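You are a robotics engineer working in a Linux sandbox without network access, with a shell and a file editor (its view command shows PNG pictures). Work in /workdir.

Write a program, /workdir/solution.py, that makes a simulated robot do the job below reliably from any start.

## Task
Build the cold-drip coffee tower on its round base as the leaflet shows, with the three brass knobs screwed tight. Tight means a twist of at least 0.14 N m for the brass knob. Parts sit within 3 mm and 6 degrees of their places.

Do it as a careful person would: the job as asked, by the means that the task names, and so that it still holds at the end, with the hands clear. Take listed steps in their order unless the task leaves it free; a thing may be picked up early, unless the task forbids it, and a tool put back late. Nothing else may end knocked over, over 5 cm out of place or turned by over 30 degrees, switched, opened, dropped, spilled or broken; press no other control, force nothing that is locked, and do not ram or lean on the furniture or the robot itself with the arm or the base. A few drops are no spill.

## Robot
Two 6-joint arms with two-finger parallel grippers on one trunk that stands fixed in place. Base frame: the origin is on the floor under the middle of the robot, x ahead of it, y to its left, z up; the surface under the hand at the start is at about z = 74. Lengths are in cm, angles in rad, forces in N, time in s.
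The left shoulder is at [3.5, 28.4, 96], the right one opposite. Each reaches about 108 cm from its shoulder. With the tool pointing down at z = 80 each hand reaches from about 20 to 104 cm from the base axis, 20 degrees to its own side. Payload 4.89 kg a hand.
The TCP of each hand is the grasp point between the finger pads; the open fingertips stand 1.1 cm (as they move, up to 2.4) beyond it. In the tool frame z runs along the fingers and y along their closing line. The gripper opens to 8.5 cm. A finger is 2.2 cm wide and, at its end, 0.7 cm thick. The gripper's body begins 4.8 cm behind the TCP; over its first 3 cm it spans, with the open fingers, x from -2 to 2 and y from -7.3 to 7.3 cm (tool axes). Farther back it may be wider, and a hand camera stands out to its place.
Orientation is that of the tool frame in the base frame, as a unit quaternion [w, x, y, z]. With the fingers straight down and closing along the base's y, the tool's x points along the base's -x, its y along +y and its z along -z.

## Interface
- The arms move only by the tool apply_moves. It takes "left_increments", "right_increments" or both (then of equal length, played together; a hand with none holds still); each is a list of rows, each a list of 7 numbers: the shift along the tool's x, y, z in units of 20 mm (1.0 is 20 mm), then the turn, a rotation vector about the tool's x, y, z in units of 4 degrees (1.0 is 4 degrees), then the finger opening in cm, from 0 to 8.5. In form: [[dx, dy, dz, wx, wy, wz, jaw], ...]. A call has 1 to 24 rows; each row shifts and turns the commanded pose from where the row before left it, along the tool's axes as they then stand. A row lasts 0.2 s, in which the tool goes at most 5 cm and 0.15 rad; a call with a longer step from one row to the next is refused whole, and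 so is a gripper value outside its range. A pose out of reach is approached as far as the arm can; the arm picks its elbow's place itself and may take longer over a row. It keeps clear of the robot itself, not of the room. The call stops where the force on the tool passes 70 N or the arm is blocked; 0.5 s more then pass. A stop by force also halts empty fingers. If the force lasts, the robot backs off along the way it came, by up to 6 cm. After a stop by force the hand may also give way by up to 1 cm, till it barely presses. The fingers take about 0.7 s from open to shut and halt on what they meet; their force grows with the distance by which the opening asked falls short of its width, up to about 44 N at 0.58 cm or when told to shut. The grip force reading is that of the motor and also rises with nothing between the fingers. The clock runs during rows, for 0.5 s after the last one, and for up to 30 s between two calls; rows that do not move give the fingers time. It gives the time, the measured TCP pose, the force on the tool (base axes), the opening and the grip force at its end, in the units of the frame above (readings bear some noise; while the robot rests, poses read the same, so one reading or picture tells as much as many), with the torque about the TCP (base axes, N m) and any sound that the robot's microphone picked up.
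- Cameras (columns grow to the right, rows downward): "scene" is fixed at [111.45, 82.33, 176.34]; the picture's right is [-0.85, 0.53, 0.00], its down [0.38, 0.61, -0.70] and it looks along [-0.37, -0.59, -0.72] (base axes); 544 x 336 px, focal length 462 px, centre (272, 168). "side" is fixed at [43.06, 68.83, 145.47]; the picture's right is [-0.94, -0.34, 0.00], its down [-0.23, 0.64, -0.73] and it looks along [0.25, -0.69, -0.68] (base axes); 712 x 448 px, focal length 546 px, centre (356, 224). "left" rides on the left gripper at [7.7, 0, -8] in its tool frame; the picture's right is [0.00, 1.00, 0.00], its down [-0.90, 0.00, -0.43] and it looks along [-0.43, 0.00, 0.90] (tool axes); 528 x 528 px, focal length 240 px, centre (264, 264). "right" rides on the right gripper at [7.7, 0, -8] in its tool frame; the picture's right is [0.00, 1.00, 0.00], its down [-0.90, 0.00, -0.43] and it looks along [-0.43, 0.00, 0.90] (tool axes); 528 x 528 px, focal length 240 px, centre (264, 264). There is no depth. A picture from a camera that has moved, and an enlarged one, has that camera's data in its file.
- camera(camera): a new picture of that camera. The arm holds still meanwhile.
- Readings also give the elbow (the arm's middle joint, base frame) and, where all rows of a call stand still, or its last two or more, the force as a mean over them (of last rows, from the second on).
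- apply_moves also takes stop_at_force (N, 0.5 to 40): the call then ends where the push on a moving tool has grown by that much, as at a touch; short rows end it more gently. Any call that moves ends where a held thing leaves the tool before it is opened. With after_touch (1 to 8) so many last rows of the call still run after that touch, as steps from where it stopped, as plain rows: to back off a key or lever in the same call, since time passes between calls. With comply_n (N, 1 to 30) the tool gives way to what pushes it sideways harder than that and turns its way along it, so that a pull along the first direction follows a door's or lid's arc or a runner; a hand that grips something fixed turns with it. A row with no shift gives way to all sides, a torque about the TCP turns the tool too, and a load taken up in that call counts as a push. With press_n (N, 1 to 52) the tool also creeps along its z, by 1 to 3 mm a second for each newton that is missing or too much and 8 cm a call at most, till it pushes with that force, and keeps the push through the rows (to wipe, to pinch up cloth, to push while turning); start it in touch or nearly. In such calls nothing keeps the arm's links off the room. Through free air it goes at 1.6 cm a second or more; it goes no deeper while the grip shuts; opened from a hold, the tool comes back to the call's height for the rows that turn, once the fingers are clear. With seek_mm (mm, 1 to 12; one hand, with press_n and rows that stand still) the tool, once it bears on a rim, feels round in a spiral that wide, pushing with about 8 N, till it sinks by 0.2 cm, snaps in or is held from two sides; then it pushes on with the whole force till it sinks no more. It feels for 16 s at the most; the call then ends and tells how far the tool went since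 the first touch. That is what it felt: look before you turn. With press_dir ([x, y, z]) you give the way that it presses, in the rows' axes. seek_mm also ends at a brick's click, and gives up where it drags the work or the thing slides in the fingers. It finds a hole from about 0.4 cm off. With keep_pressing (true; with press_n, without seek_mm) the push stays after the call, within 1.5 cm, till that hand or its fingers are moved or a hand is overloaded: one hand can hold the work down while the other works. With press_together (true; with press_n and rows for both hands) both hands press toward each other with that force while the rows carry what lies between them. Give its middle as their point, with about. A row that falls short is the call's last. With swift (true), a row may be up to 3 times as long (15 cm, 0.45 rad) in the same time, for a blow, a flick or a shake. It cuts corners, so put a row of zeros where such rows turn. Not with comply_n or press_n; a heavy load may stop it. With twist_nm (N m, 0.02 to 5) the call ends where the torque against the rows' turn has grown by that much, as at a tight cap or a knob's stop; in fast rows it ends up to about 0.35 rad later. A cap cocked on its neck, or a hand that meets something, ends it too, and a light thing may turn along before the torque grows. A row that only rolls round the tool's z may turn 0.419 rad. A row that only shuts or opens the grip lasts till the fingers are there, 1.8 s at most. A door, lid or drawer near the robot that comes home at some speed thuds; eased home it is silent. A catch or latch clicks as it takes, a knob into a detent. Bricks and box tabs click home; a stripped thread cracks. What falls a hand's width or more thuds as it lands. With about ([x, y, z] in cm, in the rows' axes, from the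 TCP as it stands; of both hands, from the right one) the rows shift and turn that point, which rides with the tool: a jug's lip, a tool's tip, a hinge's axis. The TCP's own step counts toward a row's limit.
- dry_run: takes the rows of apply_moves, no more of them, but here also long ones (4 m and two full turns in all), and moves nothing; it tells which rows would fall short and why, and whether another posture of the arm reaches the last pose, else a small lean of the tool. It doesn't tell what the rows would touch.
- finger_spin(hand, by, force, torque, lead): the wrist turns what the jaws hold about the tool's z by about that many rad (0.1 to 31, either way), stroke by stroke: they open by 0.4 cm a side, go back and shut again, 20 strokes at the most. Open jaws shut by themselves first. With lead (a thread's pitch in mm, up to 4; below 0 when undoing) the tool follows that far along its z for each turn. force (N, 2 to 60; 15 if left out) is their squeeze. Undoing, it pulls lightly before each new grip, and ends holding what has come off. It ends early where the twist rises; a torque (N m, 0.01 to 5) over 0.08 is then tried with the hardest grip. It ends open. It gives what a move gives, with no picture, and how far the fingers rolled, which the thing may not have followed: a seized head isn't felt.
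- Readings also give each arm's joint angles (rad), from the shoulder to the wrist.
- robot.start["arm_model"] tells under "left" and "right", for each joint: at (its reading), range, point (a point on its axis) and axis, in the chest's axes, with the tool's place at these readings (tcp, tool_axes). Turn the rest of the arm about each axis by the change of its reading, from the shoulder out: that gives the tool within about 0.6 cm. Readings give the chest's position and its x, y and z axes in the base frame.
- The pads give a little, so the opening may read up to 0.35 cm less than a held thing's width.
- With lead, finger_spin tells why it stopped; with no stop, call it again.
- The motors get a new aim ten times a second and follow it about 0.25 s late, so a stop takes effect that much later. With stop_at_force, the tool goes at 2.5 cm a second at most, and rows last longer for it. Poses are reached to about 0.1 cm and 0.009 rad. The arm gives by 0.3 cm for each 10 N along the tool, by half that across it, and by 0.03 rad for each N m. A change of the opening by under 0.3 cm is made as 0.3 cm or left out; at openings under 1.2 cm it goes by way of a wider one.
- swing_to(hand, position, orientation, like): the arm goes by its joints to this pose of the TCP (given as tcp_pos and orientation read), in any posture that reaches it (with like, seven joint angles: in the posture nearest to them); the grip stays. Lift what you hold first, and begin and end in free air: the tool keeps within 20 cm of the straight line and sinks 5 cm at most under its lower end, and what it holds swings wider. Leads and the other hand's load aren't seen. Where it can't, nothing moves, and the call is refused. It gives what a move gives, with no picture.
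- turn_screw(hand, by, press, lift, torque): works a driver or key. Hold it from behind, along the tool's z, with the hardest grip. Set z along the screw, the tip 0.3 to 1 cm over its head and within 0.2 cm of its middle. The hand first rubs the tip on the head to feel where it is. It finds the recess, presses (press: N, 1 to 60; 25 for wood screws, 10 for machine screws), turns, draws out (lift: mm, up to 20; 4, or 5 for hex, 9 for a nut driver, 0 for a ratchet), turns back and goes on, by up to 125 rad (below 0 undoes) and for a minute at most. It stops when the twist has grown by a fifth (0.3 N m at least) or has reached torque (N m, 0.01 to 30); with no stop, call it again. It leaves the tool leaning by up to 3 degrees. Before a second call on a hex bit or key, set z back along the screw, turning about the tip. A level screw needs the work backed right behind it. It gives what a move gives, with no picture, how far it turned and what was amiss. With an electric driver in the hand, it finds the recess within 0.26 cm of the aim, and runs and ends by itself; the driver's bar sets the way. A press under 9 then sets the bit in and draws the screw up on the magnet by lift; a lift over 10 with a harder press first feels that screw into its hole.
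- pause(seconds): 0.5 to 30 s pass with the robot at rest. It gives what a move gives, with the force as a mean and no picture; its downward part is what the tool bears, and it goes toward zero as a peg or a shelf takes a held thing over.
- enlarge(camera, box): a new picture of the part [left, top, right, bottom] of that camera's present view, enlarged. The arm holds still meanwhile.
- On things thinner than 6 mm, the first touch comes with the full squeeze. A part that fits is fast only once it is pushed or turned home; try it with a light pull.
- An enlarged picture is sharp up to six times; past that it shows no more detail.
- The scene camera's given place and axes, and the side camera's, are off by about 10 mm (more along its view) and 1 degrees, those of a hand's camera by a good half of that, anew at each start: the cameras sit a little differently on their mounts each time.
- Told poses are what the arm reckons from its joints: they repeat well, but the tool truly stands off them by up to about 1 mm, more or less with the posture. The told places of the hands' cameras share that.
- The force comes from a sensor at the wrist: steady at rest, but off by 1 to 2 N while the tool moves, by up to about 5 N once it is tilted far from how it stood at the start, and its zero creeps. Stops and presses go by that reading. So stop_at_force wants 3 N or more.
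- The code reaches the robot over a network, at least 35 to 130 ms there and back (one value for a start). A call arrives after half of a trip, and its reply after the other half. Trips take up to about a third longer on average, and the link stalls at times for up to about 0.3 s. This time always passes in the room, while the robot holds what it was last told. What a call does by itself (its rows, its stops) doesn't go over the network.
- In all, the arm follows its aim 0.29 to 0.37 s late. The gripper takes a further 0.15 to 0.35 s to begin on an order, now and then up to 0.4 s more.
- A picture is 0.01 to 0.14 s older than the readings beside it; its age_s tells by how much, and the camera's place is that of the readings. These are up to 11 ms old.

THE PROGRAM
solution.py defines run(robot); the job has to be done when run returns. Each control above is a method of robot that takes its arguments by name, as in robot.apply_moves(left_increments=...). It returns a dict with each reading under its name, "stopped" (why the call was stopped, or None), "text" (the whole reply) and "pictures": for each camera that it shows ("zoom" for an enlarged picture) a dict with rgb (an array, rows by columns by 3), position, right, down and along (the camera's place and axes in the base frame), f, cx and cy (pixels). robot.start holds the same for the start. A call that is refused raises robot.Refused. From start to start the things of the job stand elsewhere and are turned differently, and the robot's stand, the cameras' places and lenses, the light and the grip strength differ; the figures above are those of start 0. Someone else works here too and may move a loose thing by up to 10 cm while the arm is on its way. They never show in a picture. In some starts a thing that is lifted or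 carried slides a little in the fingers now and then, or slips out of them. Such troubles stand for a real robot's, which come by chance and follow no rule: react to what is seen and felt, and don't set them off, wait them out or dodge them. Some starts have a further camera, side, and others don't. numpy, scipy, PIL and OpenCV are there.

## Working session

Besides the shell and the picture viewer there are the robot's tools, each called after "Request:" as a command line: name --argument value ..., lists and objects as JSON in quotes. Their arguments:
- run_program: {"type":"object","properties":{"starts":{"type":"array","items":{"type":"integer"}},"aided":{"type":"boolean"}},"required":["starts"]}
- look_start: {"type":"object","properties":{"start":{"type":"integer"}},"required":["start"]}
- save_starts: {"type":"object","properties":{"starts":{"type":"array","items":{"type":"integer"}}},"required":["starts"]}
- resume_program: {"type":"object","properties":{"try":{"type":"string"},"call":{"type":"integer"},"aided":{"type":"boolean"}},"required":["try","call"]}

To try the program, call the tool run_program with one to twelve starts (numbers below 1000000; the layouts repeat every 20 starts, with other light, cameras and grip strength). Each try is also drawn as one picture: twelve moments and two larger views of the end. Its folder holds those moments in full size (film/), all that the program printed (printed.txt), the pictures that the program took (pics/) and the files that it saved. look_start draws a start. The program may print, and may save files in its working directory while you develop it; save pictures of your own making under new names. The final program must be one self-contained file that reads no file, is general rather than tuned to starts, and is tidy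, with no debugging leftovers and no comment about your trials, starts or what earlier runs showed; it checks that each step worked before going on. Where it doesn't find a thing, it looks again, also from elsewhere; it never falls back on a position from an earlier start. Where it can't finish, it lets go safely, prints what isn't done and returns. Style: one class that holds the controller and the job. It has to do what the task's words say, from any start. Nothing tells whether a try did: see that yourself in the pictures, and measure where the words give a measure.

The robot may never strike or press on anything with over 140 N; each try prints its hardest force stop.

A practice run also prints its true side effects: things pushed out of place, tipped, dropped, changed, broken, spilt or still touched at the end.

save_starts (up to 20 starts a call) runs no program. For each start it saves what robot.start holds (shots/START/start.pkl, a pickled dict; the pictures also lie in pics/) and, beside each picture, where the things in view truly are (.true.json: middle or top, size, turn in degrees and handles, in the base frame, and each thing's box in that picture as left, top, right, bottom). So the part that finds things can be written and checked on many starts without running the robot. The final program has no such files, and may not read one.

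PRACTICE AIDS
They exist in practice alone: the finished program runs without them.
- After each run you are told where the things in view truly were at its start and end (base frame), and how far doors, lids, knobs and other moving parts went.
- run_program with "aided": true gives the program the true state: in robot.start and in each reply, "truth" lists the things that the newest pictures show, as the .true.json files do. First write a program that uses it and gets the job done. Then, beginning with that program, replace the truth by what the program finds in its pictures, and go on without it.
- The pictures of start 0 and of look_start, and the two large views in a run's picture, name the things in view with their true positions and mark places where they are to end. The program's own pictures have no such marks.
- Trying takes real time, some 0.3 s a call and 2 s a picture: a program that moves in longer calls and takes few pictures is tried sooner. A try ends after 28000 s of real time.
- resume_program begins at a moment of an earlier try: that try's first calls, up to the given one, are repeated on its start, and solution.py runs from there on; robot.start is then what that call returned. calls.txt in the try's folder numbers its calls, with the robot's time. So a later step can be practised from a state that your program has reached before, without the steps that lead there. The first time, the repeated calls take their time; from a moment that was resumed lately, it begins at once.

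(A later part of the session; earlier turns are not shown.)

```bash
cd /workdir && sed -n 1,470p src/50_builder.py
```

```text
# ---------------------------------------------------------------- the job

SURE = 0.3                                      # the trust from which a sighting counts
LIKELY, CERTAIN = 0.38, 0.55                    # the trusts from which a search counts a sighting, and ends
MARGIN = 2.5                                    # kept from everything on the way
SURVEYS = ((57, 0), (64, -8), (48, 6))          # x and y of the rows of views over the table
STANDING = (0.4, 0.4, 0.01, 1e-4, 1e-4, 0.05)   # priors for fit
LEANING = (0.4, 0.4, 0.1, 0.05, 0.05, 0.05)
IN_TOWER = (0.3, 0.3, 0.1, 1e-4, 1e-4, 0.02)
LOOSE = (0.3, 0.3, 0.3, 0.04, 0.04, 0.04)
FIXED = (1e-4,) * 6
AROUND = [upright(radius * radial(angle + 9 * radius), twist * np.cos(angle))   # how a part that catches is tried
          for radius, twist, count in ((0, 0, 2), (0.07, 0, 6), (0, 0.014, 2), (0.14, 0, 8), (0.22, 0, 10))
          for angle in socket_angles(count)]
WATCH_YAW = {"left": -1.3, "right": 1.3}
THREAD_PITCH = 0.1
ATTEMPTS = 10                                   # at each step
TIGHT = 0.2                                     # N m, for the knobs


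def pose_in(picture):
    axes = np.array([picture["right"], picture["down"], picture["along"]]).T
    return pose_of(picture["position"], Rotation.from_matrix(axes).as_matrix())


def viewpoint(hand, target, yaw, elevation, distance):
    """The tool pose from which a hand's camera faces a target; lower, if the arm cannot reach that."""
    for elevation in np.arange(elevation, 0, -0.05):
        axes = tool_axes(yaw, np.pi / 2 - CAMERA_PITCH - elevation)
        eye = target - distance * (np.cos(elevation) * radial(yaw) - np.sin(elevation) * Z)
        pose = pose_of(eye - axes @ CAMERA_PLACE, axes)
        if spare_reach(hand, pose)[0] > 1.5:
            break
    return pose


def standing(part):
    """A support with its prior and that prior's frame, for a joint fit. Posts stay where they were seen before
    a shelf hid them."""
    return part, FIXED if part.form.squares else LOOSE if part.name == "valve stem" else IN_TOWER, part.pose


def is_cocked(part):
    return lean_of(part.pose) > (0.035 if part.form.sockets else 0.07)


def has_fallen(part):
    return lean_of(part.pose) > 0.3 and not part.form.sockets


class TowerBuilder:
    """Finds the parts with the hand cameras and sets them one by one: one hand works, the other watches.

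    A step that goes wrong raises RuntimeError; the builder then takes stock and goes on from what it finds.
    """

    def __init__(self, robot):
        self.robot, self.reading = robot, robot.start
        self.aim = {hand: self.tool(hand) for hand in HANDS}
        self.jaw = dict.fromkeys(HANDS, WIDE_OPEN)
        self.held = dict.fromkeys(HANDS)
        self.mount = dict.fromkeys(HANDS, np.eye(4))
        self.table_tint, self.clutter = {}, None
        self.middle = np.mean([self.aim[hand][1, 3] for hand in HANDS])
        self.tower = {}                         # the parts that are in place, by step number
        self.loose, self.rack, self.failed_grips = [], [], []
        self.wary = False                       # whether the arms go slowly and stop at a touch

    def built(self, *others):
        return [*self.tower.values(), *others]

    def things(self):
        return self.built(*self.loose, *self.rack)

    def steps_left(self):
        return [step for step in STEPS[1:] if step.number not in self.tower]

    def over_tower(self, place):
        return norm((place - self.tower[0].pose[:3, 3])[:2]) < SHAPES["base"].radius

    # ------------------------------------------------------------ moving

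    def tool(self, hand):
        w, *vector = self.reading[hand + "_orientation"]
        return pose_of(self.reading[hand + "_tcp_pos"], Rotation.from_quat([*vector, w]).as_matrix())

    def gap(self, hand):
        return min(self.reading[hand + "_finger_gap"], WIDE_OPEN)

    def balls(self, hand):
        return arm_balls(hand, self.tool(hand), self.gap(hand))

    def play(self, hand, poses, **options):
        """Takes a hand through poses, the first of which is its present aim; tells whether nothing stopped it."""
        rows = rows_through([*poses, poses[-1]], self.jaw[hand])
        for first in range(0, len(rows), 24):
            self.reading = self.robot.apply_moves(**{hand + "_increments": rows[first:first + 24]}, **options)
            cut_short = self.reading["stopped"] or "out of reach" in self.reading["text"]
            if cut_short:
                break
        self.aim[hand] = self.tool(hand) if cut_short or "press_n" in options else poses[-1]
        part = self.held[hand]
        if part and (self.gap(hand) < HOLDS[part.name].width - 0.6 or "left the tool" in self.reading["text"]):
            self.held[hand] = None
            raise RuntimeError(f"the {part.name} slipped out of the fingers")
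        return not self.reading["stopped"]

    def move(self, hand, *goals):
        """Moves a hand through free air on straight legs."""
        poses = [self.aim[hand]]
        for goal in goals:
            poses += between(hand, poses[-1], goal, 4.5, eased=True)[1:]
        if not self.play(hand, poses, **({"stop_at_force": 15.0} if self.wary else {})):
            self.wary = True
            raise RuntimeError(f"the {hand} arm was stopped on its way")
        if norm((self.tool(hand) - poses[-1])[:3, 3]) > 3:
            raise RuntimeError(f"the {hand} arm fell short of its goal")
        miss = inverse(self.tool(hand)) @ self.aim[hand]
        if norm(miss[:3, 3]) > 0.15 or norm(turn_vector(miss)) > 0.012:
            self.aim[hand] = self.tool(hand)

    def rise(self, hand, height):
        """Lifts a hand with what it holds, or off what it has let go, no further than its arm reaches."""
        while height > 0.5 and spare_reach(hand, shifted(self.aim[hand], height * Z))[0] < 0.2:
            height -= 0.5
        self.move(hand, shifted(self.aim[hand], height * Z) if self.held[hand] else drawn_back(self.aim[hand], height))

    def feel(self, hand, goal, step, force):
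        """Takes a hand to a pose, or till it touches something; tells whether it went all the way."""
        return self.play(hand, between(hand, self.aim[hand], goal, step), stop_at_force=force)

    def feel_down(self, hand, depth, step, force):
        return self.feel(hand, shifted(self.aim[hand], -depth * Z), step, force)

    def press(self, hand, force, poses=None):
        """Presses down with a hand, where it is or on its way through poses."""
        down = (-Z @ self.aim[hand][:3, :3]).tolist()
        self.play(hand, poses or [self.aim[hand]] * 5, press_n=force, press_dir=down)

    def steer(self, hand, goal):
        """Brings the held part to a pose, and makes up for what the arm then misses it by."""
        in_tool = self.held[hand].in_tool
        self.feel(hand, goal @ inverse(in_tool), 0.4, 8.0)
        for _ in range(3):
            miss = (goal - self.tool(hand) @ in_tool)[:3, 3]
            if norm(miss[:2]) > 0.035 and norm(miss) < 0.4 and not self.reading["stopped"]:
                self.play(hand, [self.aim[hand], shifted(self.aim[hand], 0.8 * miss)])

    def set_jaw(self, hand, gap):
        self.jaw[hand] = float(min(gap, WIDE_OPEN))
        self.play(hand, [self.aim[hand]])

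    def travel(self, hand, goal, jaw=None):
        """Takes a hand to a pose, and its fingers to an opening: on the way, unless they start in a tight spot."""
        jaw = self.jaw[hand] if jaw is None else jaw
        if self.room(hand, self.aim[hand], jaw)[0] > 0.8:
            self.jaw[hand] = jaw
        way = next((way for way in self.ways_to(hand, goal) if not self.meets_itself(hand, way.poses)), None)
        if not way:
            raise RuntimeError(f"there is no clear way for the {hand} hand")
        self.move(hand, *way.stops)
        if self.jaw[hand] != jaw:
            self.set_jaw(hand, jaw)

    def room(self, hand, poses, gap):
        """How far an arm and what it holds would be from everything else, for each of poses."""
        part = self.held[hand]
        load = carry(part.in_tool, part.form.edges[::9, :3]) if part else ()
        return clearance(*arm_balls(hand, poses, gap, load), self.things(), self.balls(OTHER[hand]))

    def way_through(self, hand, stops):
        """A way with whether it can be gone at all, and by how much it keeps clearer of everything than it should."""
        poses = np.array([p for leg in zip([self.aim[hand], *stops], stops) for p in between(hand, *leg, 2.0)])
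        gaps, reach = self.room(hand, poses, max(self.gap(hand), self.jaw[hand])), spare_reach(hand, poses)
        wanted = np.min([gaps[i] - 0.1 + 0.25 * norm(poses[:, :3, 3] - poses[i, :3, 3]) for i in (0, -1)], 0)
        slack = min((gaps - np.minimum(wanted, MARGIN)).min(), 3 * (reach.min() - min(1.0, reach[0], reach[-1])))
        passable = gaps.min() > min(0.2, wanted.min() - 0.2) and slack > -3
        return Record(stops=stops, poses=poses, slack=slack, passable=passable)

    def ways_to(self, hand, goal):
        """Ways to a pose: those that keep well clear of everything, the lowest first, and then the tighter ones."""
        tight = []
        for vias in detours(hand, (self.aim[hand], goal)):
            way = self.way_through(hand, [*vias, goal])
            if way.slack >= 0:
                yield way
            elif way.passable:
                tight.append(way)
        yield from sorted(tight, key=lambda way: -way.slack)

    def meets_itself(self, hand, poses):
        """Whether the robot would be in its own arm's way, were that to go through poses."""
        rows = rows_through([self.aim[hand], *poses[::-(len(poses) // 24 + 1)][::-1]], self.jaw[hand])
        return "would meet" in self.robot.dry_run(**{hand + "_increments": rows})["text"]

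    def bring_near(self, hand):
        """Carries the held part low to the side of the tower, so that it goes up far from the table's edge."""
        for stops in low_ways(hand, self.aim[hand], self.tower[0].pose[:3, 3]):
            shaft = [shifted(stops[-1], height * Z) for height in range(0, 30, 2)]
            roomy = self.room(hand, shaft, self.gap(hand)).min() > MARGIN and spare_reach(hand, stops[-1])[0] > 2
            way = roomy and self.way_through(hand, stops)
            if way and way.slack >= 0 and not self.meets_itself(hand, way.poses):
                self.move(hand, *stops)
                return

    def rest(self, hands=HANDS):
        """Takes empty hands well away from the tower, each to its own side."""
        for hand in hands:
            if not self.held[hand]:
                self.travel(hand, pose_of((55, self.middle + 36 * SIDE[hand], TABLE + 42), DOWN))

    def watch_pose(self, hand, height):
        target = np.array([*self.tower[0].pose[:2, 3], height])
        above = max(14.0, TABLE + 29 - height)
        return viewpoint(hand, target, WATCH_YAW[hand], np.arctan2(above, 33), np.hypot(above, 33))

    def watch(self, hand, height):
        """Puts a hand out of the way, at its own side, where its camera faces the tower at a height."""
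        pose = self.watch_pose(hand, height)
        if norm(pose[:3, 3] - self.aim[hand][:3, 3]) > 3:
            self.travel(hand, pose, WIDE_OPEN)

    # ------------------------------------------------------------ looking

    def look(self, hand, points=None, box=(0, 0, PICTURE_SIZE, PICTURE_SIZE)):
        """A view from a hand's camera, enlarged to take in points or a box of its picture."""
        if points is not None:
            eye = Record(pose=self.tool(hand) @ CAMERA @ self.mount[hand], f=FOCAL_LENGTH, middle=PICTURE_SIZE / 2)
            pixels = np.clip(project(eye, points), 0, PICTURE_SIZE)
            size = int(np.clip(np.ptp(pixels, axis=0).max(), PICTURE_SIZE / 6, PICTURE_SIZE))
            corner = np.clip((pixels.min(0) + pixels.max(0) - size) // 2, 0, PICTURE_SIZE - size)
            box = (*corner, *(corner + size))
        picture = self.robot.enlarge(camera=hand, box=[int(edge) for edge in box])["pictures"]["zoom"]
        return Record(hand=hand, image=colour_planes(picture["rgb"]), told=pose_in(picture),
                      pose=pose_in(picture) @ self.mount[hand], f=picture["f"],
                      middle=np.array([picture["cx"], picture["cy"]]), tool=self.tool(hand), gap=self.gap(hand),
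                      other_arm=self.balls(OTHER[hand]), table=self.table_tint.get(hand))

    def look_at(self, hand, parts, border):
        points = np.vstack([carry(part.pose, part.form.edges[:, :3]) for part in parts])
        return self.look(hand, np.vstack([points + nudge for nudge in ball_round(0, border)]))

    def survey(self, x, y):
        """Views of the whole table from high above, in a row across it."""
        def station(hand, offset):
            place = np.array([x, self.middle + y + offset, TABLE + 51])
            poses = [pose_of(place - back * X, tool_axes(0, 0.14)) for back in range(20)]
            return next((pose for pose in poses if spare_reach(hand, pose)[0] > 1.5), poses[-1])

        views = []
        self.travel("left", station("left", 38), WIDE_OPEN)
        for hand, offsets in (("right", (-12, -30, -48)), ("left", (38, 22, 6))):
            for offset in offsets:
                self.travel(hand, station(hand, offset), WIDE_OPEN)
                views.append(self.look(hand, box=(110, 0, 418, 308)))
            tint = self.table_tint.setdefault(hand, table_tint(views[-3:], level_grid((72, self.middle), (18, 50))))
            for view in views[-3:]:
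                view.table = tint
        return views

    def whole_table(self):
        return level_grid((70, self.middle - 5), (38, 72))

    def find_base(self):
        """Finds the base and calibrates both hand cameras on it; returns the views of the table."""
        for x, y in SURVEYS:
            views, grid = self.survey(x, y), self.whole_table()
            rough = {hand: sightings_of([view for view in views if view.hand == hand], "base", grid, TABLE, 3)
                     for hand in HANDS}
            if all(found and found[0][0] > SURE for found in rough.values()):
                bases = [self.calibrate(hand, rough[hand][0][1], views) for hand in HANDS]
                if all(base.trust > 0.6 for base in bases) and norm(bases[0].pose[:3, 3] - bases[1].pose[:3, 3]) < 0.6:
                    self.tower = {0: bases[1]}
                    self.clutter = clutter_map(views, self.whole_table())
                    return views
        raise RuntimeError("the base was not found")

    def calibrate(self, hand, rough, survey):
        top = np.array([*rough[:2, 3], TABLE + SHAPES["base"].height])
        views = showing([view for view in survey if view.hand == hand], SHAPES["base"], rough)
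        for yaw, elevation, distance in ((-1.3, 1.12, 32), (0, 0.8, 36), (0, 1.33, 32), (1.3, 1.12, 32)):
            self.travel(hand, viewpoint(hand, top, heading(hand, top) + yaw * SIDE[hand], elevation, distance))
            views.append(self.look(hand, top + 10.5 * radial(socket_angles(12))))
        self.middle = top[1]
        self.rest([hand])
        self.mount[hand], pose, quality = fit_mount(views, rough)
        for view in survey:
            view.pose = view.told @ self.mount[view.hand]
        return part_at("base", upright([*pose[:2, 3], TABLE], yaw_of(pose)), quality)

    def missing(self):
        """The parts of the steps to come whose places are not known."""
        names = [step.name for step in self.steps_left()]
        for part in self.loose:
            names.remove(part.name)
        return names

    def is_free(self, part):
        rim = carry(part.pose, (part.form.radius - 0.6) * radial(socket_angles(12)) + part.form.height / 2 * Z)
        return all(norm(rim[:, :2] - thing.pose[:2, 3]).min() > thing.form.radius / (1.42 if thing.form.squares else 1)
                   for thing in self.things())

    def identify(self, views, grid):
        """Notes the missing parts that views show standing in a grid; returns the doubtful ones, the best first."""
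        doubtful, found = [], [part_at(name, pose, trust) for name in set(self.missing()) if not in_rack(name)
                               for trust, pose in sightings_of(views, name, grid, TABLE, 3 if "shelf" in name else 6)]
        for part in sorted(found, key=lambda part: -part.trust):
            if part.name in self.missing() and self.is_free(part):
                (self.loose if part.trust > SURE else doubtful).append(part)
        return doubtful

    def read_layout(self, views, least):
        """Notes the rack and the parts as they were laid out, with a closer look at the doubtful ones."""
        grid = self.whole_table()
        if not self.rack:
            trust, blocks, parts = rack_parts(views, grid)
            if trust > least:
                self.rack, self.loose = blocks, self.loose + parts
        for part in self.identify(views, grid):
            if part.trust > SURE / 3 and part.name in self.missing() and self.is_free(part):
                place = part.pose[:3, 3]
                self.identify(self.views_of(place, 6 + part.form.height / 2), level_grid(place[:2], (9, 9)))
        for part in self.loose:
            self.clutter[norm((grid - middle_of(part))[..., :2]) < spread_of(part) + 1] = bool(part.form.sockets)

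    def views_of(self, place, radius):
        """Views of a place from three sides, with as little as can be in their way."""
        hand, target, views = "left" if place[1] > self.middle else "right", place + 2 * Z, []
        self.watch(OTHER[hand], TABLE + 20)
        facing = heading(hand, target) + 0.8 * np.clip((place[1] - self.middle) / 55, -1, 1) ** 3
        probes = target + 0.4 * radius * radial(socket_angles(8))

        def merit(pose):
            lines = sight_lines(probes, carry(pose, CAMERA_PLACE))
            depths = [depth_in(thing.form, carry(inverse(thing.pose), lines)) for thing in self.things()]
            return min(self.room(hand, pose, WIDE_OPEN)[0], MARGIN) - np.mean(np.max(depths, (0, 2)) > 0)

        for side in (-1.1, 0.0, 1.1):
            poses = [viewpoint(hand, target, facing + side + aside, elevation, distance)
                     for distance, elevation, aside in product((38, 46, 54), (1.0, 1.25, 0.6), (0.0, -0.35, 0.35))]
            for pose in sorted(poses, key=merit, reverse=True):
                if spare_reach(hand, pose)[0] > 1 and not self.meets_itself(hand, [pose]):
                    self.travel(hand, pose, WIDE_OPEN)
                    views.append(self.look(hand, ball_round(target, radius)))
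                    break
        return views

    def look_near(self, name, place, offsets=(0 * Z,)):
        """The best sighting of a part, in any pose, near a place or near offsets from it."""
        views = self.views_of(place, 6 + max(SHAPES[name].height / 2, SHAPES[name].radius, *map(norm, offsets)))
        found = [stray_near(views, name, place + offset, self.things()) for offset in offsets if views]
        return surest([part_at(name, pose_of(place), 0.0), *found])

    def find_again(self, part):
        """Sees how a loose part lies that has just been moved."""
        self.loose = without(self.loose, part)
        part = self.look_near(part.name, np.append(middle_of(part)[:2], body_of(part)[:, 2].min()))
        if part.trust < LIKELY:
            raise RuntimeError(f"the {part.name} did not stay where it was put")
        self.loose.append(part)

    def sightings(self, name, views):
        """Sightings of a part, one look after another: in the rack, where views of the table suggest, on shelves."""
        if in_rack(name) and self.rack:
            rack = self.rack[0].pose @ pose_of(-RACK_BLOCKS[0] * X)
            close = self.views_of(carry(rack, 5 * Z), 13.0)
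            for pose in [rack @ pose_of(place) for kind, place in RACK if kind == name]:
                part = part_at(name, *fit(close, SHAPES[name], pose, LEANING, screens=self.things()))
                if not overlaps(part_at(name, pose), self.loose):
                    yield part
        for place in leads(views, SHAPES[name], self.whole_table(), self.clutter, self.things(), 3):
            yield self.look_near(name, place)
        for shelf in [thing for thing in (*self.built()[::-1], *self.loose) if thing.form.sockets]:
            yield self.look_near(name, carry(shelf.pose, shelf.form.height * Z), square_corners(4.0, 0 * Z))

    def search(self, views, least):
        """Notes the missing parts wherever and however they lie, starting from views of the table."""
        for name in self.missing():
            best = part_at(name, None, 0.0)
            for part in self.sightings(name, views):
                best = surest((best, part))
                if best.trust > CERTAIN - 0.13 * best.form.glass:
                    break
            if best.trust > least:
                self.loose.append(best)

    def uncover(self):
        """Moves a propped-up shelf aside, if a low part is missing that may be under it; tells whether it did."""
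        shelves = [part for part in self.loose if part.form.sockets and part.pose[2, 3] > TABLE + 0.4]
        low = any(SHAPES[name].height < 2.5 and not SHAPES[name].sockets for name in self.missing())
        return low and any(self.relocate(shelf) for shelf in shelves)

    def find_parts(self, views, find):
        """Looks till all parts of the steps to come are found: from several places, and under the shelves.

        find takes views of the table and the least trust that is to count, which is less for the last looks.
        """
        for attempt, station in enumerate((*SURVEYS, SURVEYS[0])):
            if self.missing() and (attempt < len(SURVEYS) or self.uncover()):
                find(views or self.survey(*station), LIKELY if attempt < 2 else SURE)
                views = None
                if attempt == 1:
                    self.uncover()

    def refit(self, hand, part):
        """Takes a close look at a loose part; tells whether it is still there."""
        view, others = self.look_at(hand, [part], 1.5), without(self.things(), part)
        if part.form.sockets:
            pose, part.trust = fit_shelf([view], part.form, part.pose, others)
        else:
            level = abs(body_of(part)[:, 2].min() - TABLE) < 0.1 or part.form.squares and not has_fallen(part)
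            pose, part.trust = fit_sideways(view, part, STANDING if level else LEANING, REACHES, others)
        if part.trust > SURE:
            part.pose = pose
        return part.trust > SURE

    def find_tower(self):
        """Makes sure of where the base stands; if it has moved, finds it again with all that is on it."""
        base, views = self.tower[0], []
        for hand in (hand for hand in HANDS if not self.held[hand]):
            self.watch(hand, TABLE + 12)
            views.append(self.look(hand, ball_round(base.pose[:3, 3], 18)))
            pose, trust = fit(views[-1:], base.form, base.pose, STANDING, screens=without(self.things(), base))
            if trust > 0.55 and norm((pose - base.pose)[:3, 3]) < 0.5:
                return
        for trust, pose in sightings_of(views, "base", level_grid(base.pose[:2, 3], (12, 12)), TABLE, 2)[:1]:
            moves = [upright([*pose[:2, 3], TABLE], yaw) @ inverse(base.pose) for yaw in socket_angles(180)]
            move = max(moves, key=lambda move: sum(edge_equations(view, part.form, move @ part.pose, 0.2)[3].sum()
                                                   for part in self.built() if symmetry(part.form) for view in views))
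            for part in self.built() if trust > SURE else ():
                part.pose = move @ part.pose

    def sight(self, hand, part, step):
        """Views of a part and its supports from both hands, made to agree on the supports."""
        supports = named(self.built(), step.support, step.guide)
        views = [self.look_at(h, [part, *supports], 1.2) for h in (hand, OTHER[hand])]
        for glass in [support for support in supports if support.form.glass]:
            glass.pose = fit_sideways(views[0], glass, IN_TOWER, REACHES[2:5], without(self.built(part), glass))[0]
        fit_jointly(*views, [standing(support) for support in supports], self.built(part))
        if np.mean([support.trust for support in supports]) < SURE:
            raise RuntimeError(f"the {step.support} is not where it stood")
        return views, supports

    def measure(self, hand, step, widely):
        """Finds how the held part sits in the fingers, and where its supports stand."""
        part, tool, tower = self.held[hand], self.tool(hand), self.built()
        part.pose = tool @ part.in_tool
        views, supports = self.sight(hand, part, step)
        pads = tool @ pose_of((tip_length(self.gap(hand)) - HOLDS[part.name].depth) * Z)
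        prior = (0.3, 0.06, 0.3, 0.02, 0.03, 0.03) if part.form.sockets else (0.3, 0.06, 0.3, 0.005, 0.03, 0.005)
        if widely:
            clear = [view for view in views if len(seen_edges(view, part.form, part.pose, tower)[0]) > 15]
            poses = [fit(clear, part.form, pose, prior, (0.25, 0.15, 0.1), pads, tower)[0]
                     for pose in (part.pose, *slid_poses(clear, part, pads, tower, 3))]
            part.pose = best_matched(clear, part.form, poses, tower)
            if part.form.sockets:
                part.pose = fit_shelf(views, part.form, part.pose, tower)[0]
        fit_jointly(*views, [(part, prior, pads), *map(standing, supports)], [*tower, part], (0.2, 0.15, 0.1, 0.1))
        part.in_tool = inverse(tool) @ part.pose
        if part.trust < SURE:
            raise RuntimeError(f"the {part.name} has slid too far in the fingers")

    def check(self, hand, part, step):
        """Looks at a part that stands in the tower, and notes it as built in, as loose, or as missing."""
        views, supports = self.sight(hand, part, step)
        if part.form.sockets:
            part.pose = fit_shelf(views, part.form, part.pose, self.built())[0]
        fit_jointly(*views, [(part, LOOSE, pose_of(middle_of(part))), *map(standing, supports)], self.built(part))
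```

```bash
cd /workdir && sed -n 470,910p src/50_builder.py
```

```text
        fit_jointly(*views, [(part, LOOSE, pose_of(middle_of(part))), *map(standing, supports)], self.built(part))
        part.trust, seat = own_share(views, part, self.built(), self.built()), seat_on(self.tower, step)
        error = inverse(seat) @ part.pose
        if part.trust > SURE and norm(error[:2, 3]) < step.play and abs(error[2, 3]) < 0.28 and not is_cocked(part):
            if part.name != "valve stem":
                yaw = yaw_of(seat) + wrap(yaw_of(error), 2 * np.pi / max(symmetry(part.form), 1))
                part.pose = upright(part.pose[:3, 3], yaw)
            self.tower[step.number] = part
        elif part.trust > SURE:
            self.loose.append(part)

    def inspect(self):
        """Checks each part that stands free on the highest floor of the tower."""
        floor = max(number for number, part in self.tower.items() if part.form.sockets)
        for step in STEPS[floor + 1:]:
            held_down = step.name == "knob" or step.name == "coaster" and named(self.built(), "carafe")
            if step.number in self.tower and not held_down:
                for hand in HANDS:
                    self.watch(hand, self.tower[floor].pose[2, 3] + 10)
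                part = self.tower.pop(step.number)
                if named(self.built(), step.support):
                    self.check("right", part, step)
                else:
                    self.loose.append(part)

    def confirm(self):
        """Makes sure that the parts on the highest floor of the tower are still in their places."""
        count = len(self.tower)
        self.inspect()
        if len(self.tower) < count:
            raise RuntimeError(f"the {self.steps_left()[0].name} has left its place")

    # ------------------------------------------------------------ planning

    def plan(self, part, goals, rise, things, grip_sets, margin=0.25):
        """Chooses a hand, a grip and one of goals, reached from rise above it, for a part; None if none will do."""
        goals, width, best = np.array(goals), HOLDS[part.name].width, Record(grade=-np.inf)
        for grips, hand in product(grip_sets, HANDS):
            if best.grade > 15.7 - grips.costs.min():
                break
            watcher = arm_balls(OTHER[hand], self.watch_pose(OTHER[hand], goals[0, 2, 3]), WIDE_OPEN)
            around, tools = (without(things, part), watcher), part.pose @ grips.grips
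            picks = grades(hand, tools, hover_height(part, tools), (width, grips.opening), *around, margin)
            picks -= 2 * grips.costs
            for failed in self.failed_grips:
                picks -= 8 * (norm(norm(tools - failed)[:, :3]) < 1.5)
            good = 0
            for index in np.argsort(-picks)[:min(np.isfinite(picks).sum(), 40)]:
                ends = goals @ grips.grips[index]
                hover = hover_height(part_at(part.name, goals[0]), ends[0])
                places = grades(hand, ends, rise if hover < 7 else hover, (width, width + 1.0), *around, 0.15)
                places += 2.5 * np.abs(ends[:, :3, int(part.name != "knob")] @ radial(WATCH_YAW[OTHER[hand]]))
                grade = (picks[index] + places.max()) / 2
                if grade > best.grade:
                    best = Record(grade=grade, hand=hand, part=part, grip=grips.grips[index],
                                  opening=grips.opening, goal=goals[places.argmax()])
                good += np.isfinite(grade)
                if good == (6 if symmetry(part.form) else 1):
                    break
        return best if np.isfinite(best.grade) else None

    def plan_step(self, part, step, margin=0.25):
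        """The plan for a part as that of a step, with things as they will stand by then."""
        tower, tops = built_up(self.tower, step), top_grips(part.name)
        things = [*tower.values(), *named(self.loose, *(later.name for later in STEPS[step.number:])), *self.rack]
        goals = ways_round(part.form, seat_on(tower, step))
        if has_fallen(part):
            choices = [slant_grips(part.name)] * (in_rack(part.name) + (part.name == "long post"))
        else:
            choices = (tops[:1], tops[1:2]) if part.name == "knob" else (tops,)
        for grip_sets in choices:
            plan = self.plan(part, goals, carry_height(step), things, grip_sets, margin)
            if plan:
                return plan
            if has_fallen(part) and part.name in EITHER_WAY_UP:
                part.pose = end_for_end(part)
        return None

    def free_spots(self, part):
        """Places on the bare table, well away from everything, where a part could be put; the best first."""
        grid, radius = self.whole_table(), max(part.form.radius, has_fallen(part) * part.form.height / 2)
        score = 1 - 30 * ring_mean(self.clutter, 0, radius + 1.5) - 2 * ring_mean(self.clutter, 0, 14)
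        score -= 0.006 * norm((grid - middle_of(part))[..., :2]) + (np.abs(grid[..., 1] - self.middle) > 50)
        for thing in self.things():
            apart = norm((grid - middle_of(thing))[..., :2]) - spread_of(thing) - radius
            score -= (apart < 2.5) + 0.02 * np.maximum(8 - apart, 0)
        return [place + TABLE * Z for place in peaks(score, grid, 16, 6.0)]

    def goals_for(self, part):
        """Sets of poses in which to put a part on the table: upright and at hand for its step, if a grip allows
        that; or leaning so that it drops upright; or lying so that the next grip can right it; or as it is."""
        name, form, spots = part.name, part.form, self.free_spots(part)

        def uprights(places):
            return [upright(place + 0.3 * Z, yaw) for place, yaw in product(places, socket_angles(18))]

        def can_be_righted(pose):
            if in_rack(name):
                return self.plan_step(part_at(name, pose), named(self.steps_left(), name)[0], 0.7)
            return self.plan(part_at(name, pose), uprights(spots), 3.0, self.things(), slant_grips(name), 0.7)

        def lying(lean, suits=lambda pose: True):
            poses = (resting(form, turn(Z * yaw) @ turn(Y * lean), spot)
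                     for spot, yaw in product(spots[:6], socket_angles(12)))
            return [way for pose in poses if suits(pose) for way in ways_round(form, pose)]

        if not in_rack(name):
            handy = (spot for spot in spots if self.plan_step(part_at(name, upright(spot)), last_step_for(name), 1.0))
            while few := list(islice(handy, 3)):
                yield uprights(few)
            if lean_of(part.pose) > 2.2:
                yield lying(1.3)
        if has_fallen(part):
            yield lying(np.pi / 2, can_be_righted)
            yield lying(np.pi if lean_of(part.pose) > 2.2 else np.pi / 2)

    def plan_drag(self, part):
        """Chooses a hand, the pose that puts its fingertips on a lying part, and a clear way to draw that."""
        others, best = without(self.things(), part), Record(grade=-np.inf)
        top, bodies = middle_of(part) + HOLDS[part.name].width / 2 * Z, np.vstack([body_of(thing) for thing in others])
        tools = np.array([pose_of(top, tool_axes(yaw, tilt)) @ pose_of((-1.1 * np.sign(tilt), 0, -tip_length(0)))
                          for yaw, tilt in product(socket_angles(18), np.arange(-3, 4) / 4)])
        for shift in 10 * radial(bearing(part.pose[:3, 2]) + socket_angles(12 if part.form.squares else 2)):
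            *way, end = (part_at(part.name, shifted(part.pose, share * shift)) for share in np.linspace(0.2, 1, 5))
            if any(overlaps(moved, others) for moved in (*way, end)):
                continue
            room = min(cdist(body_of(end)[:, :2], bodies[:, :2]).min(), 6.0)
            room -= 20 * self.clutter[norm((self.whole_table() - middle_of(end))[..., :2]) < spread_of(end)].mean()
            for hand in HANDS:
                watcher = arm_balls(OTHER[hand], self.watch_pose(OTHER[hand], TABLE), WIDE_OPEN)
                marks = room + np.min([grades(hand, pose_of(share * shift) @ tools, 3.0, (0, 0), others, watcher, 0.25)
                                       for share in np.linspace(0, 1, 4)], 0)
                if marks.max() > best.grade:
                    best = Record(grade=marks.max(), hand=hand, tool=tools[marks.argmax()], shift=shift)
        return best if np.isfinite(best.grade) else None

    def relocate(self, part):
        """Moves a loose part to a free place, and rights it as far as it can; tells whether it found a way."""
        for goals in () if self.on_stud(part) else self.goals_for(part):
            plan = goals and self.plan(part, goals, 3.0, self.things(), top_grips(part.name) + slant_grips(part.name))
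            if plan:
                self.watch(OTHER[plan.hand], TABLE)
                self.pick(plan)
                self.lift(plan.hand)
                self.set_down(plan.hand, plan.goal)
                return True
        return self.drag(part)

    def make_room(self):
        """Moves aside each part that lies on the tower, or that the tower would put out of reach, before its turn."""
        for part in sorted(self.loose, key=lambda part: -part.pose[2, 3]):
            near = norm((part.pose - self.tower[0].pose)[:2, 3]) < part.form.radius + 22
            if part.name != self.steps_left()[0].name and (
                    self.over_tower(middle_of(part))
                    or near and not in_rack(part.name) and not self.plan_step(part, last_step_for(part.name), 0.7)):
                self.relocate(part)

    # ------------------------------------------------------------ handling

    def on_stud(self, part):
        """Whether a part is a knob that has taken a thread, so that it must not be pulled."""
        tips = [carry(post.pose, (post.form.height - 0.6) * Z) for post in named(self.built(), "short post")]
        return part.name == "knob" and any(norm(part.pose[:3, 3] - tip) < 0.7 for tip in tips)

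    def pick(self, plan):
        """Takes hold of a loose part."""
        hand, part = plan.hand, plan.part
        hover = hover_height(part, part.pose @ plan.grip)
        self.travel(hand, drawn_back(part.pose @ plan.grip, hover), plan.opening)
        there = self.refit(hand, part)
        if there:
            self.move(hand, drawn_back(part.pose @ plan.grip, hover))
        self.loose = without(self.loose, part)
        if not there:
            raise RuntimeError(f"the {part.name} is not where it was")
        if self.feel(hand, part.pose @ plan.grip, 0.5, 6.0) and self.refit(hand, part):
            self.feel(hand, part.pose @ plan.grip, 0.3, 6.0)
        if norm((part.pose @ plan.grip - self.tool(hand))[:3, 3]) < 0.25 and part.trust > SURE:
            part.in_tool, part.origin = inverse(plan.grip), part.pose
            self.set_jaw(hand, 0.0)
            if abs(self.gap(hand) - HOLDS[part.name].width) < 0.4:
                self.held[hand] = part
                return
        self.failed_grips.append(part.pose @ plan.grip)
        raise RuntimeError(f"the fingers did not get hold of the {part.name}")

    def lift(self, hand):
        """Lifts the held part clear of the table, the rack or the tower."""
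        part = self.held[hand]
        part.pose, step = self.tool(hand) @ part.in_tool, last_step_for(part.name)
        if self.over_tower(middle_of(part)) and not has_fallen(part):
            seat = seat_on(built_up(self.tower, step), step)
            self.rise(hand, np.clip(carry_height(step) + (seat - part.pose)[2, 3], 0.5, carry_height(step)))
        else:
            self.rise(hand, 4.0)

    def let_go(self, hand, part):
        self.held[hand] = None
        self.set_jaw(hand, HOLDS[part.name].width + 1.0)
        self.rise(hand, hover_height(part, self.aim[hand]))

    def set_down(self, hand, goal):
        """Puts the held part on the table or in the rack, and sees how it ends up."""
        part = self.held[hand]
        racked = in_rack(part.name) and lean_of(goal) < 0.1
        self.travel(hand, shifted(goal @ inverse(part.in_tool), 3.5 * Z))
        for offset in AROUND[1:]:
            self.steer(hand, shifted(goal @ offset, 3.0 * Z))
            self.feel_down(hand, 3.8, 0.2, 4.0)
            if not racked or (self.tool(hand) @ part.in_tool - goal)[2, 3] < 0.6:
                break
        part.pose, self.wary = goal, False
        self.loose.append(part)
        self.let_go(hand, part)
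        if not (racked and self.refit(hand, part)):
            self.rise(hand, 10.0)
            self.find_again(part)

    def drag(self, part):
        """Draws a lying part into the open under the shut fingertips; tells whether it found a way."""
        plan = has_fallen(part) and self.plan_drag(part)
        if not plan:
            return False
        hand = plan.hand
        self.watch(OTHER[hand], TABLE)
        self.travel(hand, shifted(plan.tool, 2.0 * Z), 0.0)
        self.feel_down(hand, 3.0, 0.2, 4.0)
        self.press(hand, 5.0, between(hand, self.aim[hand], shifted(self.aim[hand], plan.shift), 0.5))
        self.rise(hand, 12.0)
        part.pose = shifted(part.pose, plan.shift)
        self.find_again(part)
        return True

    def over(self, hand, step, height):
        """The pose upright over its seat, or over the top of its guide, that is nearest to the held part's."""
        part, goal = self.held[hand], shifted(seat_on(self.tower, step), height * Z)
        for guide in named(self.built(), step.guide) if height > step.catches[0] else ():
            goal[:2, 3] = carry(guide.pose, guide.form.height * Z)[:2]
        off = yaw_of(inverse(goal) @ self.tool(hand) @ part.in_tool)
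        return goal @ upright(0 * Z, off - wrap(off, 2 * np.pi / symmetry(part.form)) if symmetry(part.form) else off)

    def over_seat(self, hand, step):
        return (self.tool(hand) @ self.held[hand].in_tool - seat_on(self.tower, step))[2, 3]

    def align(self, hand, step, height, widely):
        """Brings the held part upright over its seat, by sight."""
        for _ in range(4):
            self.measure(hand, step, widely)
            goal = self.over(hand, step, height)
            error, widely = inverse(self.held[hand].pose) @ goal, False
            if norm(error[:3, 3]) < 0.4 and norm(turn_vector(error)) < 0.02:
                return
            self.feel(hand, goal @ inverse(self.held[hand].in_tool), 0.4, 8.0)

    def enter(self, hand, step, level):
        """Eases the held part past a level at which it can catch; if it does, tries round about."""
        part = self.held[hand]
        for count, offset in enumerate(AROUND):
            self.align(hand, step, level + 0.7, widely=count > 0 or level == step.catches[0])
            self.steer(hand, self.over(hand, step, level + 0.3) @ offset)
            passed = self.feel_down(hand, 1.3 if level > 2 else 0.9, 0.06, 5.0)
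            if part.form.sockets or step.name == "knob" and self.over_seat(hand, step) > step.home:
                self.measure(hand, step, widely=True)
            if (passed or self.over_seat(hand, step) < step.home) and not is_cocked(part):
                return
            self.rise(hand, max(level + 0.6 - self.over_seat(hand, step), 0.4))
        raise RuntimeError(f"the {step.name} would not enter its seat")

    def insert(self, hand, step, goal):
        """Brings the held part over its seat, lowers it in, and pushes it home if it sticks."""
        above = shifted(goal @ inverse(self.held[hand].in_tool), carry_height(step) * Z)
        self.lift(hand)
        if above[2, 3] > self.aim[hand][2, 3] + 8:
            self.bring_near(hand)
        self.travel(hand, above)
        for level in step.catches:
            if self.over_seat(hand, step) > level + 0.9 and level != step.catches[0]:
                self.feel_down(hand, self.over_seat(hand, step) - level - 0.7, 0.3, 5.0)
            self.enter(hand, step, level)
        if self.over_seat(hand, step) > step.home - 0.1:
            self.feel_down(hand, self.over_seat(hand, step) + 0.4, 0.15, 5.0)
        for force, height in ((12.0, step.home - 0.1), (25.0, step.home)):
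            if self.over_seat(hand, step) > height:
                self.press(hand, force)
        if self.over_seat(hand, step) > step.home:
            self.measure(hand, step, widely=True)
        if self.over_seat(hand, step) > step.home:
            raise RuntimeError(f"the {step.name} would not go home")

    def screw(self, hand, step, grip):
        """Runs the held knob down its stud in long strokes of the wrist, then tightens it."""
        seat, height = seat_on(self.tower, step)[:3, 3], self.over_seat(hand, step)
        self.held[hand], first, spin = None, steering(hand, self.aim[hand])[5], steering(hand, grip)[5]
        yaws = heading(hand, seat) + np.linspace(2.6, -2.6, 14 if grip[2, 2] < -0.9999 else 38)
        yaws = [yaw for yaw in yaws if spare_reach(hand, upright(seat + height * Z, yaw - spin) @ grip)[0] > 0.6]
        stroke, sweep = [upright(seat, yaw - spin) @ grip for yaw in yaws], yaws[0] - yaws[-1]
        start = inverse(pose_of(seat)) @ self.aim[hand]
        angles = np.arange(0, min(2.5, sweep / 2, first - yaws[-1]), 0.14)
        poses = [upright(seat - 0.08 * Z, -angle) @ start for angle in angles]
        self.jaw[hand] = HOLDS["knob"].width - 0.2
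        self.play(hand, [self.aim[hand]] * 2 + poses, twist_nm=0.1)
        for _ in range(int(70 / sweep)):
            level = [shifted(pose, height * Z) for pose in stroke]
            self.jaw[hand] = HOLDS["knob"].width + 1.0
            here = np.argmin([norm(turn_vector(inverse(pose) @ self.aim[hand])) for pose in level])
            self.play(hand, [self.aim[hand], *between(hand, self.aim[hand], level[here], 1.0), *level[1:here][::-1]])
            self.move(hand, level[0])
            height = max(height - THREAD_PITCH * sweep / (2 * np.pi), -0.05)
            self.jaw[hand] = HOLDS["knob"].width - 0.2
            poses = [shifted(pose, height * Z) for pose in stroke]
            if not self.play(hand, [self.aim[hand]] * 2 + poses, twist_nm=0.1):
                break
            if self.gap(hand) < HOLDS["knob"].width - 0.12:
                raise RuntimeError("the knob came off its stud")
        self.set_jaw(hand, HOLDS["knob"].width + 1.0)
        self.move(hand, shifted(stroke[len(stroke) // 2], height * Z))
        for _ in range(3):
            self.reading = self.robot.finger_spin(hand=hand, by=12.0, force=15.0, torque=TIGHT, lead=10 * THREAD_PITCH)
            self.aim[hand] = self.tool(hand)
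            if "torque" in (self.reading["stopped"] or ""):
                return
        raise RuntimeError("the knob would not get tight")

    def see_posts(self, plan, step):
        """Looks at the posts that are to carry a shelf, from where the hand will hold it."""
        posts = named(self.built(), step.support)
        self.travel(plan.hand, shifted(plan.goal @ plan.grip, carry_height(step) * Z), WIDE_OPEN)
        view = self.look_at(plan.hand, posts, 0.8)
        for post in posts:
            pose, trust = fit([view], post.form, post.pose, STANDING, (0.3, 0.2, 0.15, 0.1),
                              screens=without(self.built(), post))
            post.pose = pose if trust > SURE else post.pose

    def build_in(self, plan, step):
        """Takes a step's part to its place in the tower, and checks that it sits there."""
        hand, part = plan.hand, plan.part
        self.watch(OTHER[hand], plan.goal[2, 3])
        if part.form.sockets:
            self.see_posts(plan, step)
        self.pick(plan)
        try:
            if not self.on_stud(part):
                self.insert(hand, step, plan.goal)
        except RuntimeError:
            if not self.held[hand]:
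                raise
            self.wary = True
            self.lift(hand)
            self.find_tower()
            self.watch(OTHER[hand], plan.goal[2, 3])
            self.insert(hand, step, shifted(plan.goal, (seat_on(self.tower, step) - plan.goal)[:3, 3]))
        part.pose = self.over(hand, step, 0.0)
        if step.name == "knob":
            self.screw(hand, step, plan.grip)
        self.let_go(hand, part)
        self.check(hand, part, step)
        if step.number not in self.tower:
            raise RuntimeError(f"the {part.name} does not sit in its place")
        self.wary = False

    def advance(self, step):
        """Builds a step's part in; if no hand can, moves it, or what is next to it, to a better place."""
        parts = named(self.loose, step.name)
        if not parts:
            raise RuntimeError(f"the {step.name} was not found")
        if SHAPES[step.name].sockets:
            self.confirm()
        astray = [part for part in parts if has_fallen(part) or self.over_tower(middle_of(part))]
        for group in (astray, without(parts, *astray)):
            plans = [plan for part in group if (plan := self.plan_step(part, step))]
            if plans:
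                return self.build_in(max(plans, key=lambda plan: plan.grade), step)
            if any(self.relocate(part) for part in group):
                return None
        others = sorted(without(self.loose, *parts), key=lambda other: gap_between(other, parts[0]))
        in_the_way = [other for other in others[:2] if gap_between(other, parts[0]) < other.form.height + 4]
        if not any(self.relocate(other) for other in in_the_way):
            self.loose = without(self.loose, *parts)
            raise RuntimeError(f"neither hand can take the {step.name} to its place")

    # ------------------------------------------------------------ the whole

    def free_hands(self):
        """Puts what a hand holds back where it came from, and lifts the hands clear."""
        for hand, part in self.held.items():
            if part:
                self.wary = True
                self.lift(hand)
                self.set_down(hand, part.origin)
            elif self.jaw[hand] < WIDE_OPEN:
                if self.jaw[hand] < self.gap(hand) - 0.1 or self.gap(hand) < 1:
                    self.set_jaw(hand, max(self.gap(hand) + 1.0, 3.0))
                self.rise(hand, 5.0)

    def take_stock(self):
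        """Frees the hands, looks the tower over, and finds what has gone astray."""
        self.free_hands()
        self.find_tower()
        self.inspect()
        self.find_parts(None, self.search)
        name = self.steps_left()[0].name
        if not named(self.loose, name):
            raise LookupError(f"the {name} is nowhere to be seen")
        self.make_room()

    def build(self):
        views, attempts, troubled = self.find_base(), [0] * len(STEPS), False
        while self.steps_left():
            step = self.steps_left()[0]
            attempts[step.number] += 1
            if attempts[step.number] > ATTEMPTS:
                raise RuntimeError(f"the {step.name} could not be built in")
            try:
                if troubled:
                    self.take_stock()
                elif not self.loose:
                    self.find_parts(views, self.read_layout)
                    self.make_room()
                troubled = False
                self.advance(self.steps_left()[0])
                if not self.steps_left():
                    self.confirm()
            except (RuntimeError, self.robot.Refused) as trouble:
                troubled = True
                print(f"Looking again: {trouble}.")

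    def run(self):
        for stage in (self.build, self.free_hands, self.rest):
            try:
                stage()
            except (RuntimeError, LookupError, ValueError, self.robot.Refused) as trouble:
                print(f"Stopped: {trouble}.")
        names = [step.name for step in self.steps_left()]
        print(f"Not built in: {', '.join(names)}." if names else "The tower is built and its knobs are tight.")


def run(robot):
    TowerBuilder(robot).run()
```

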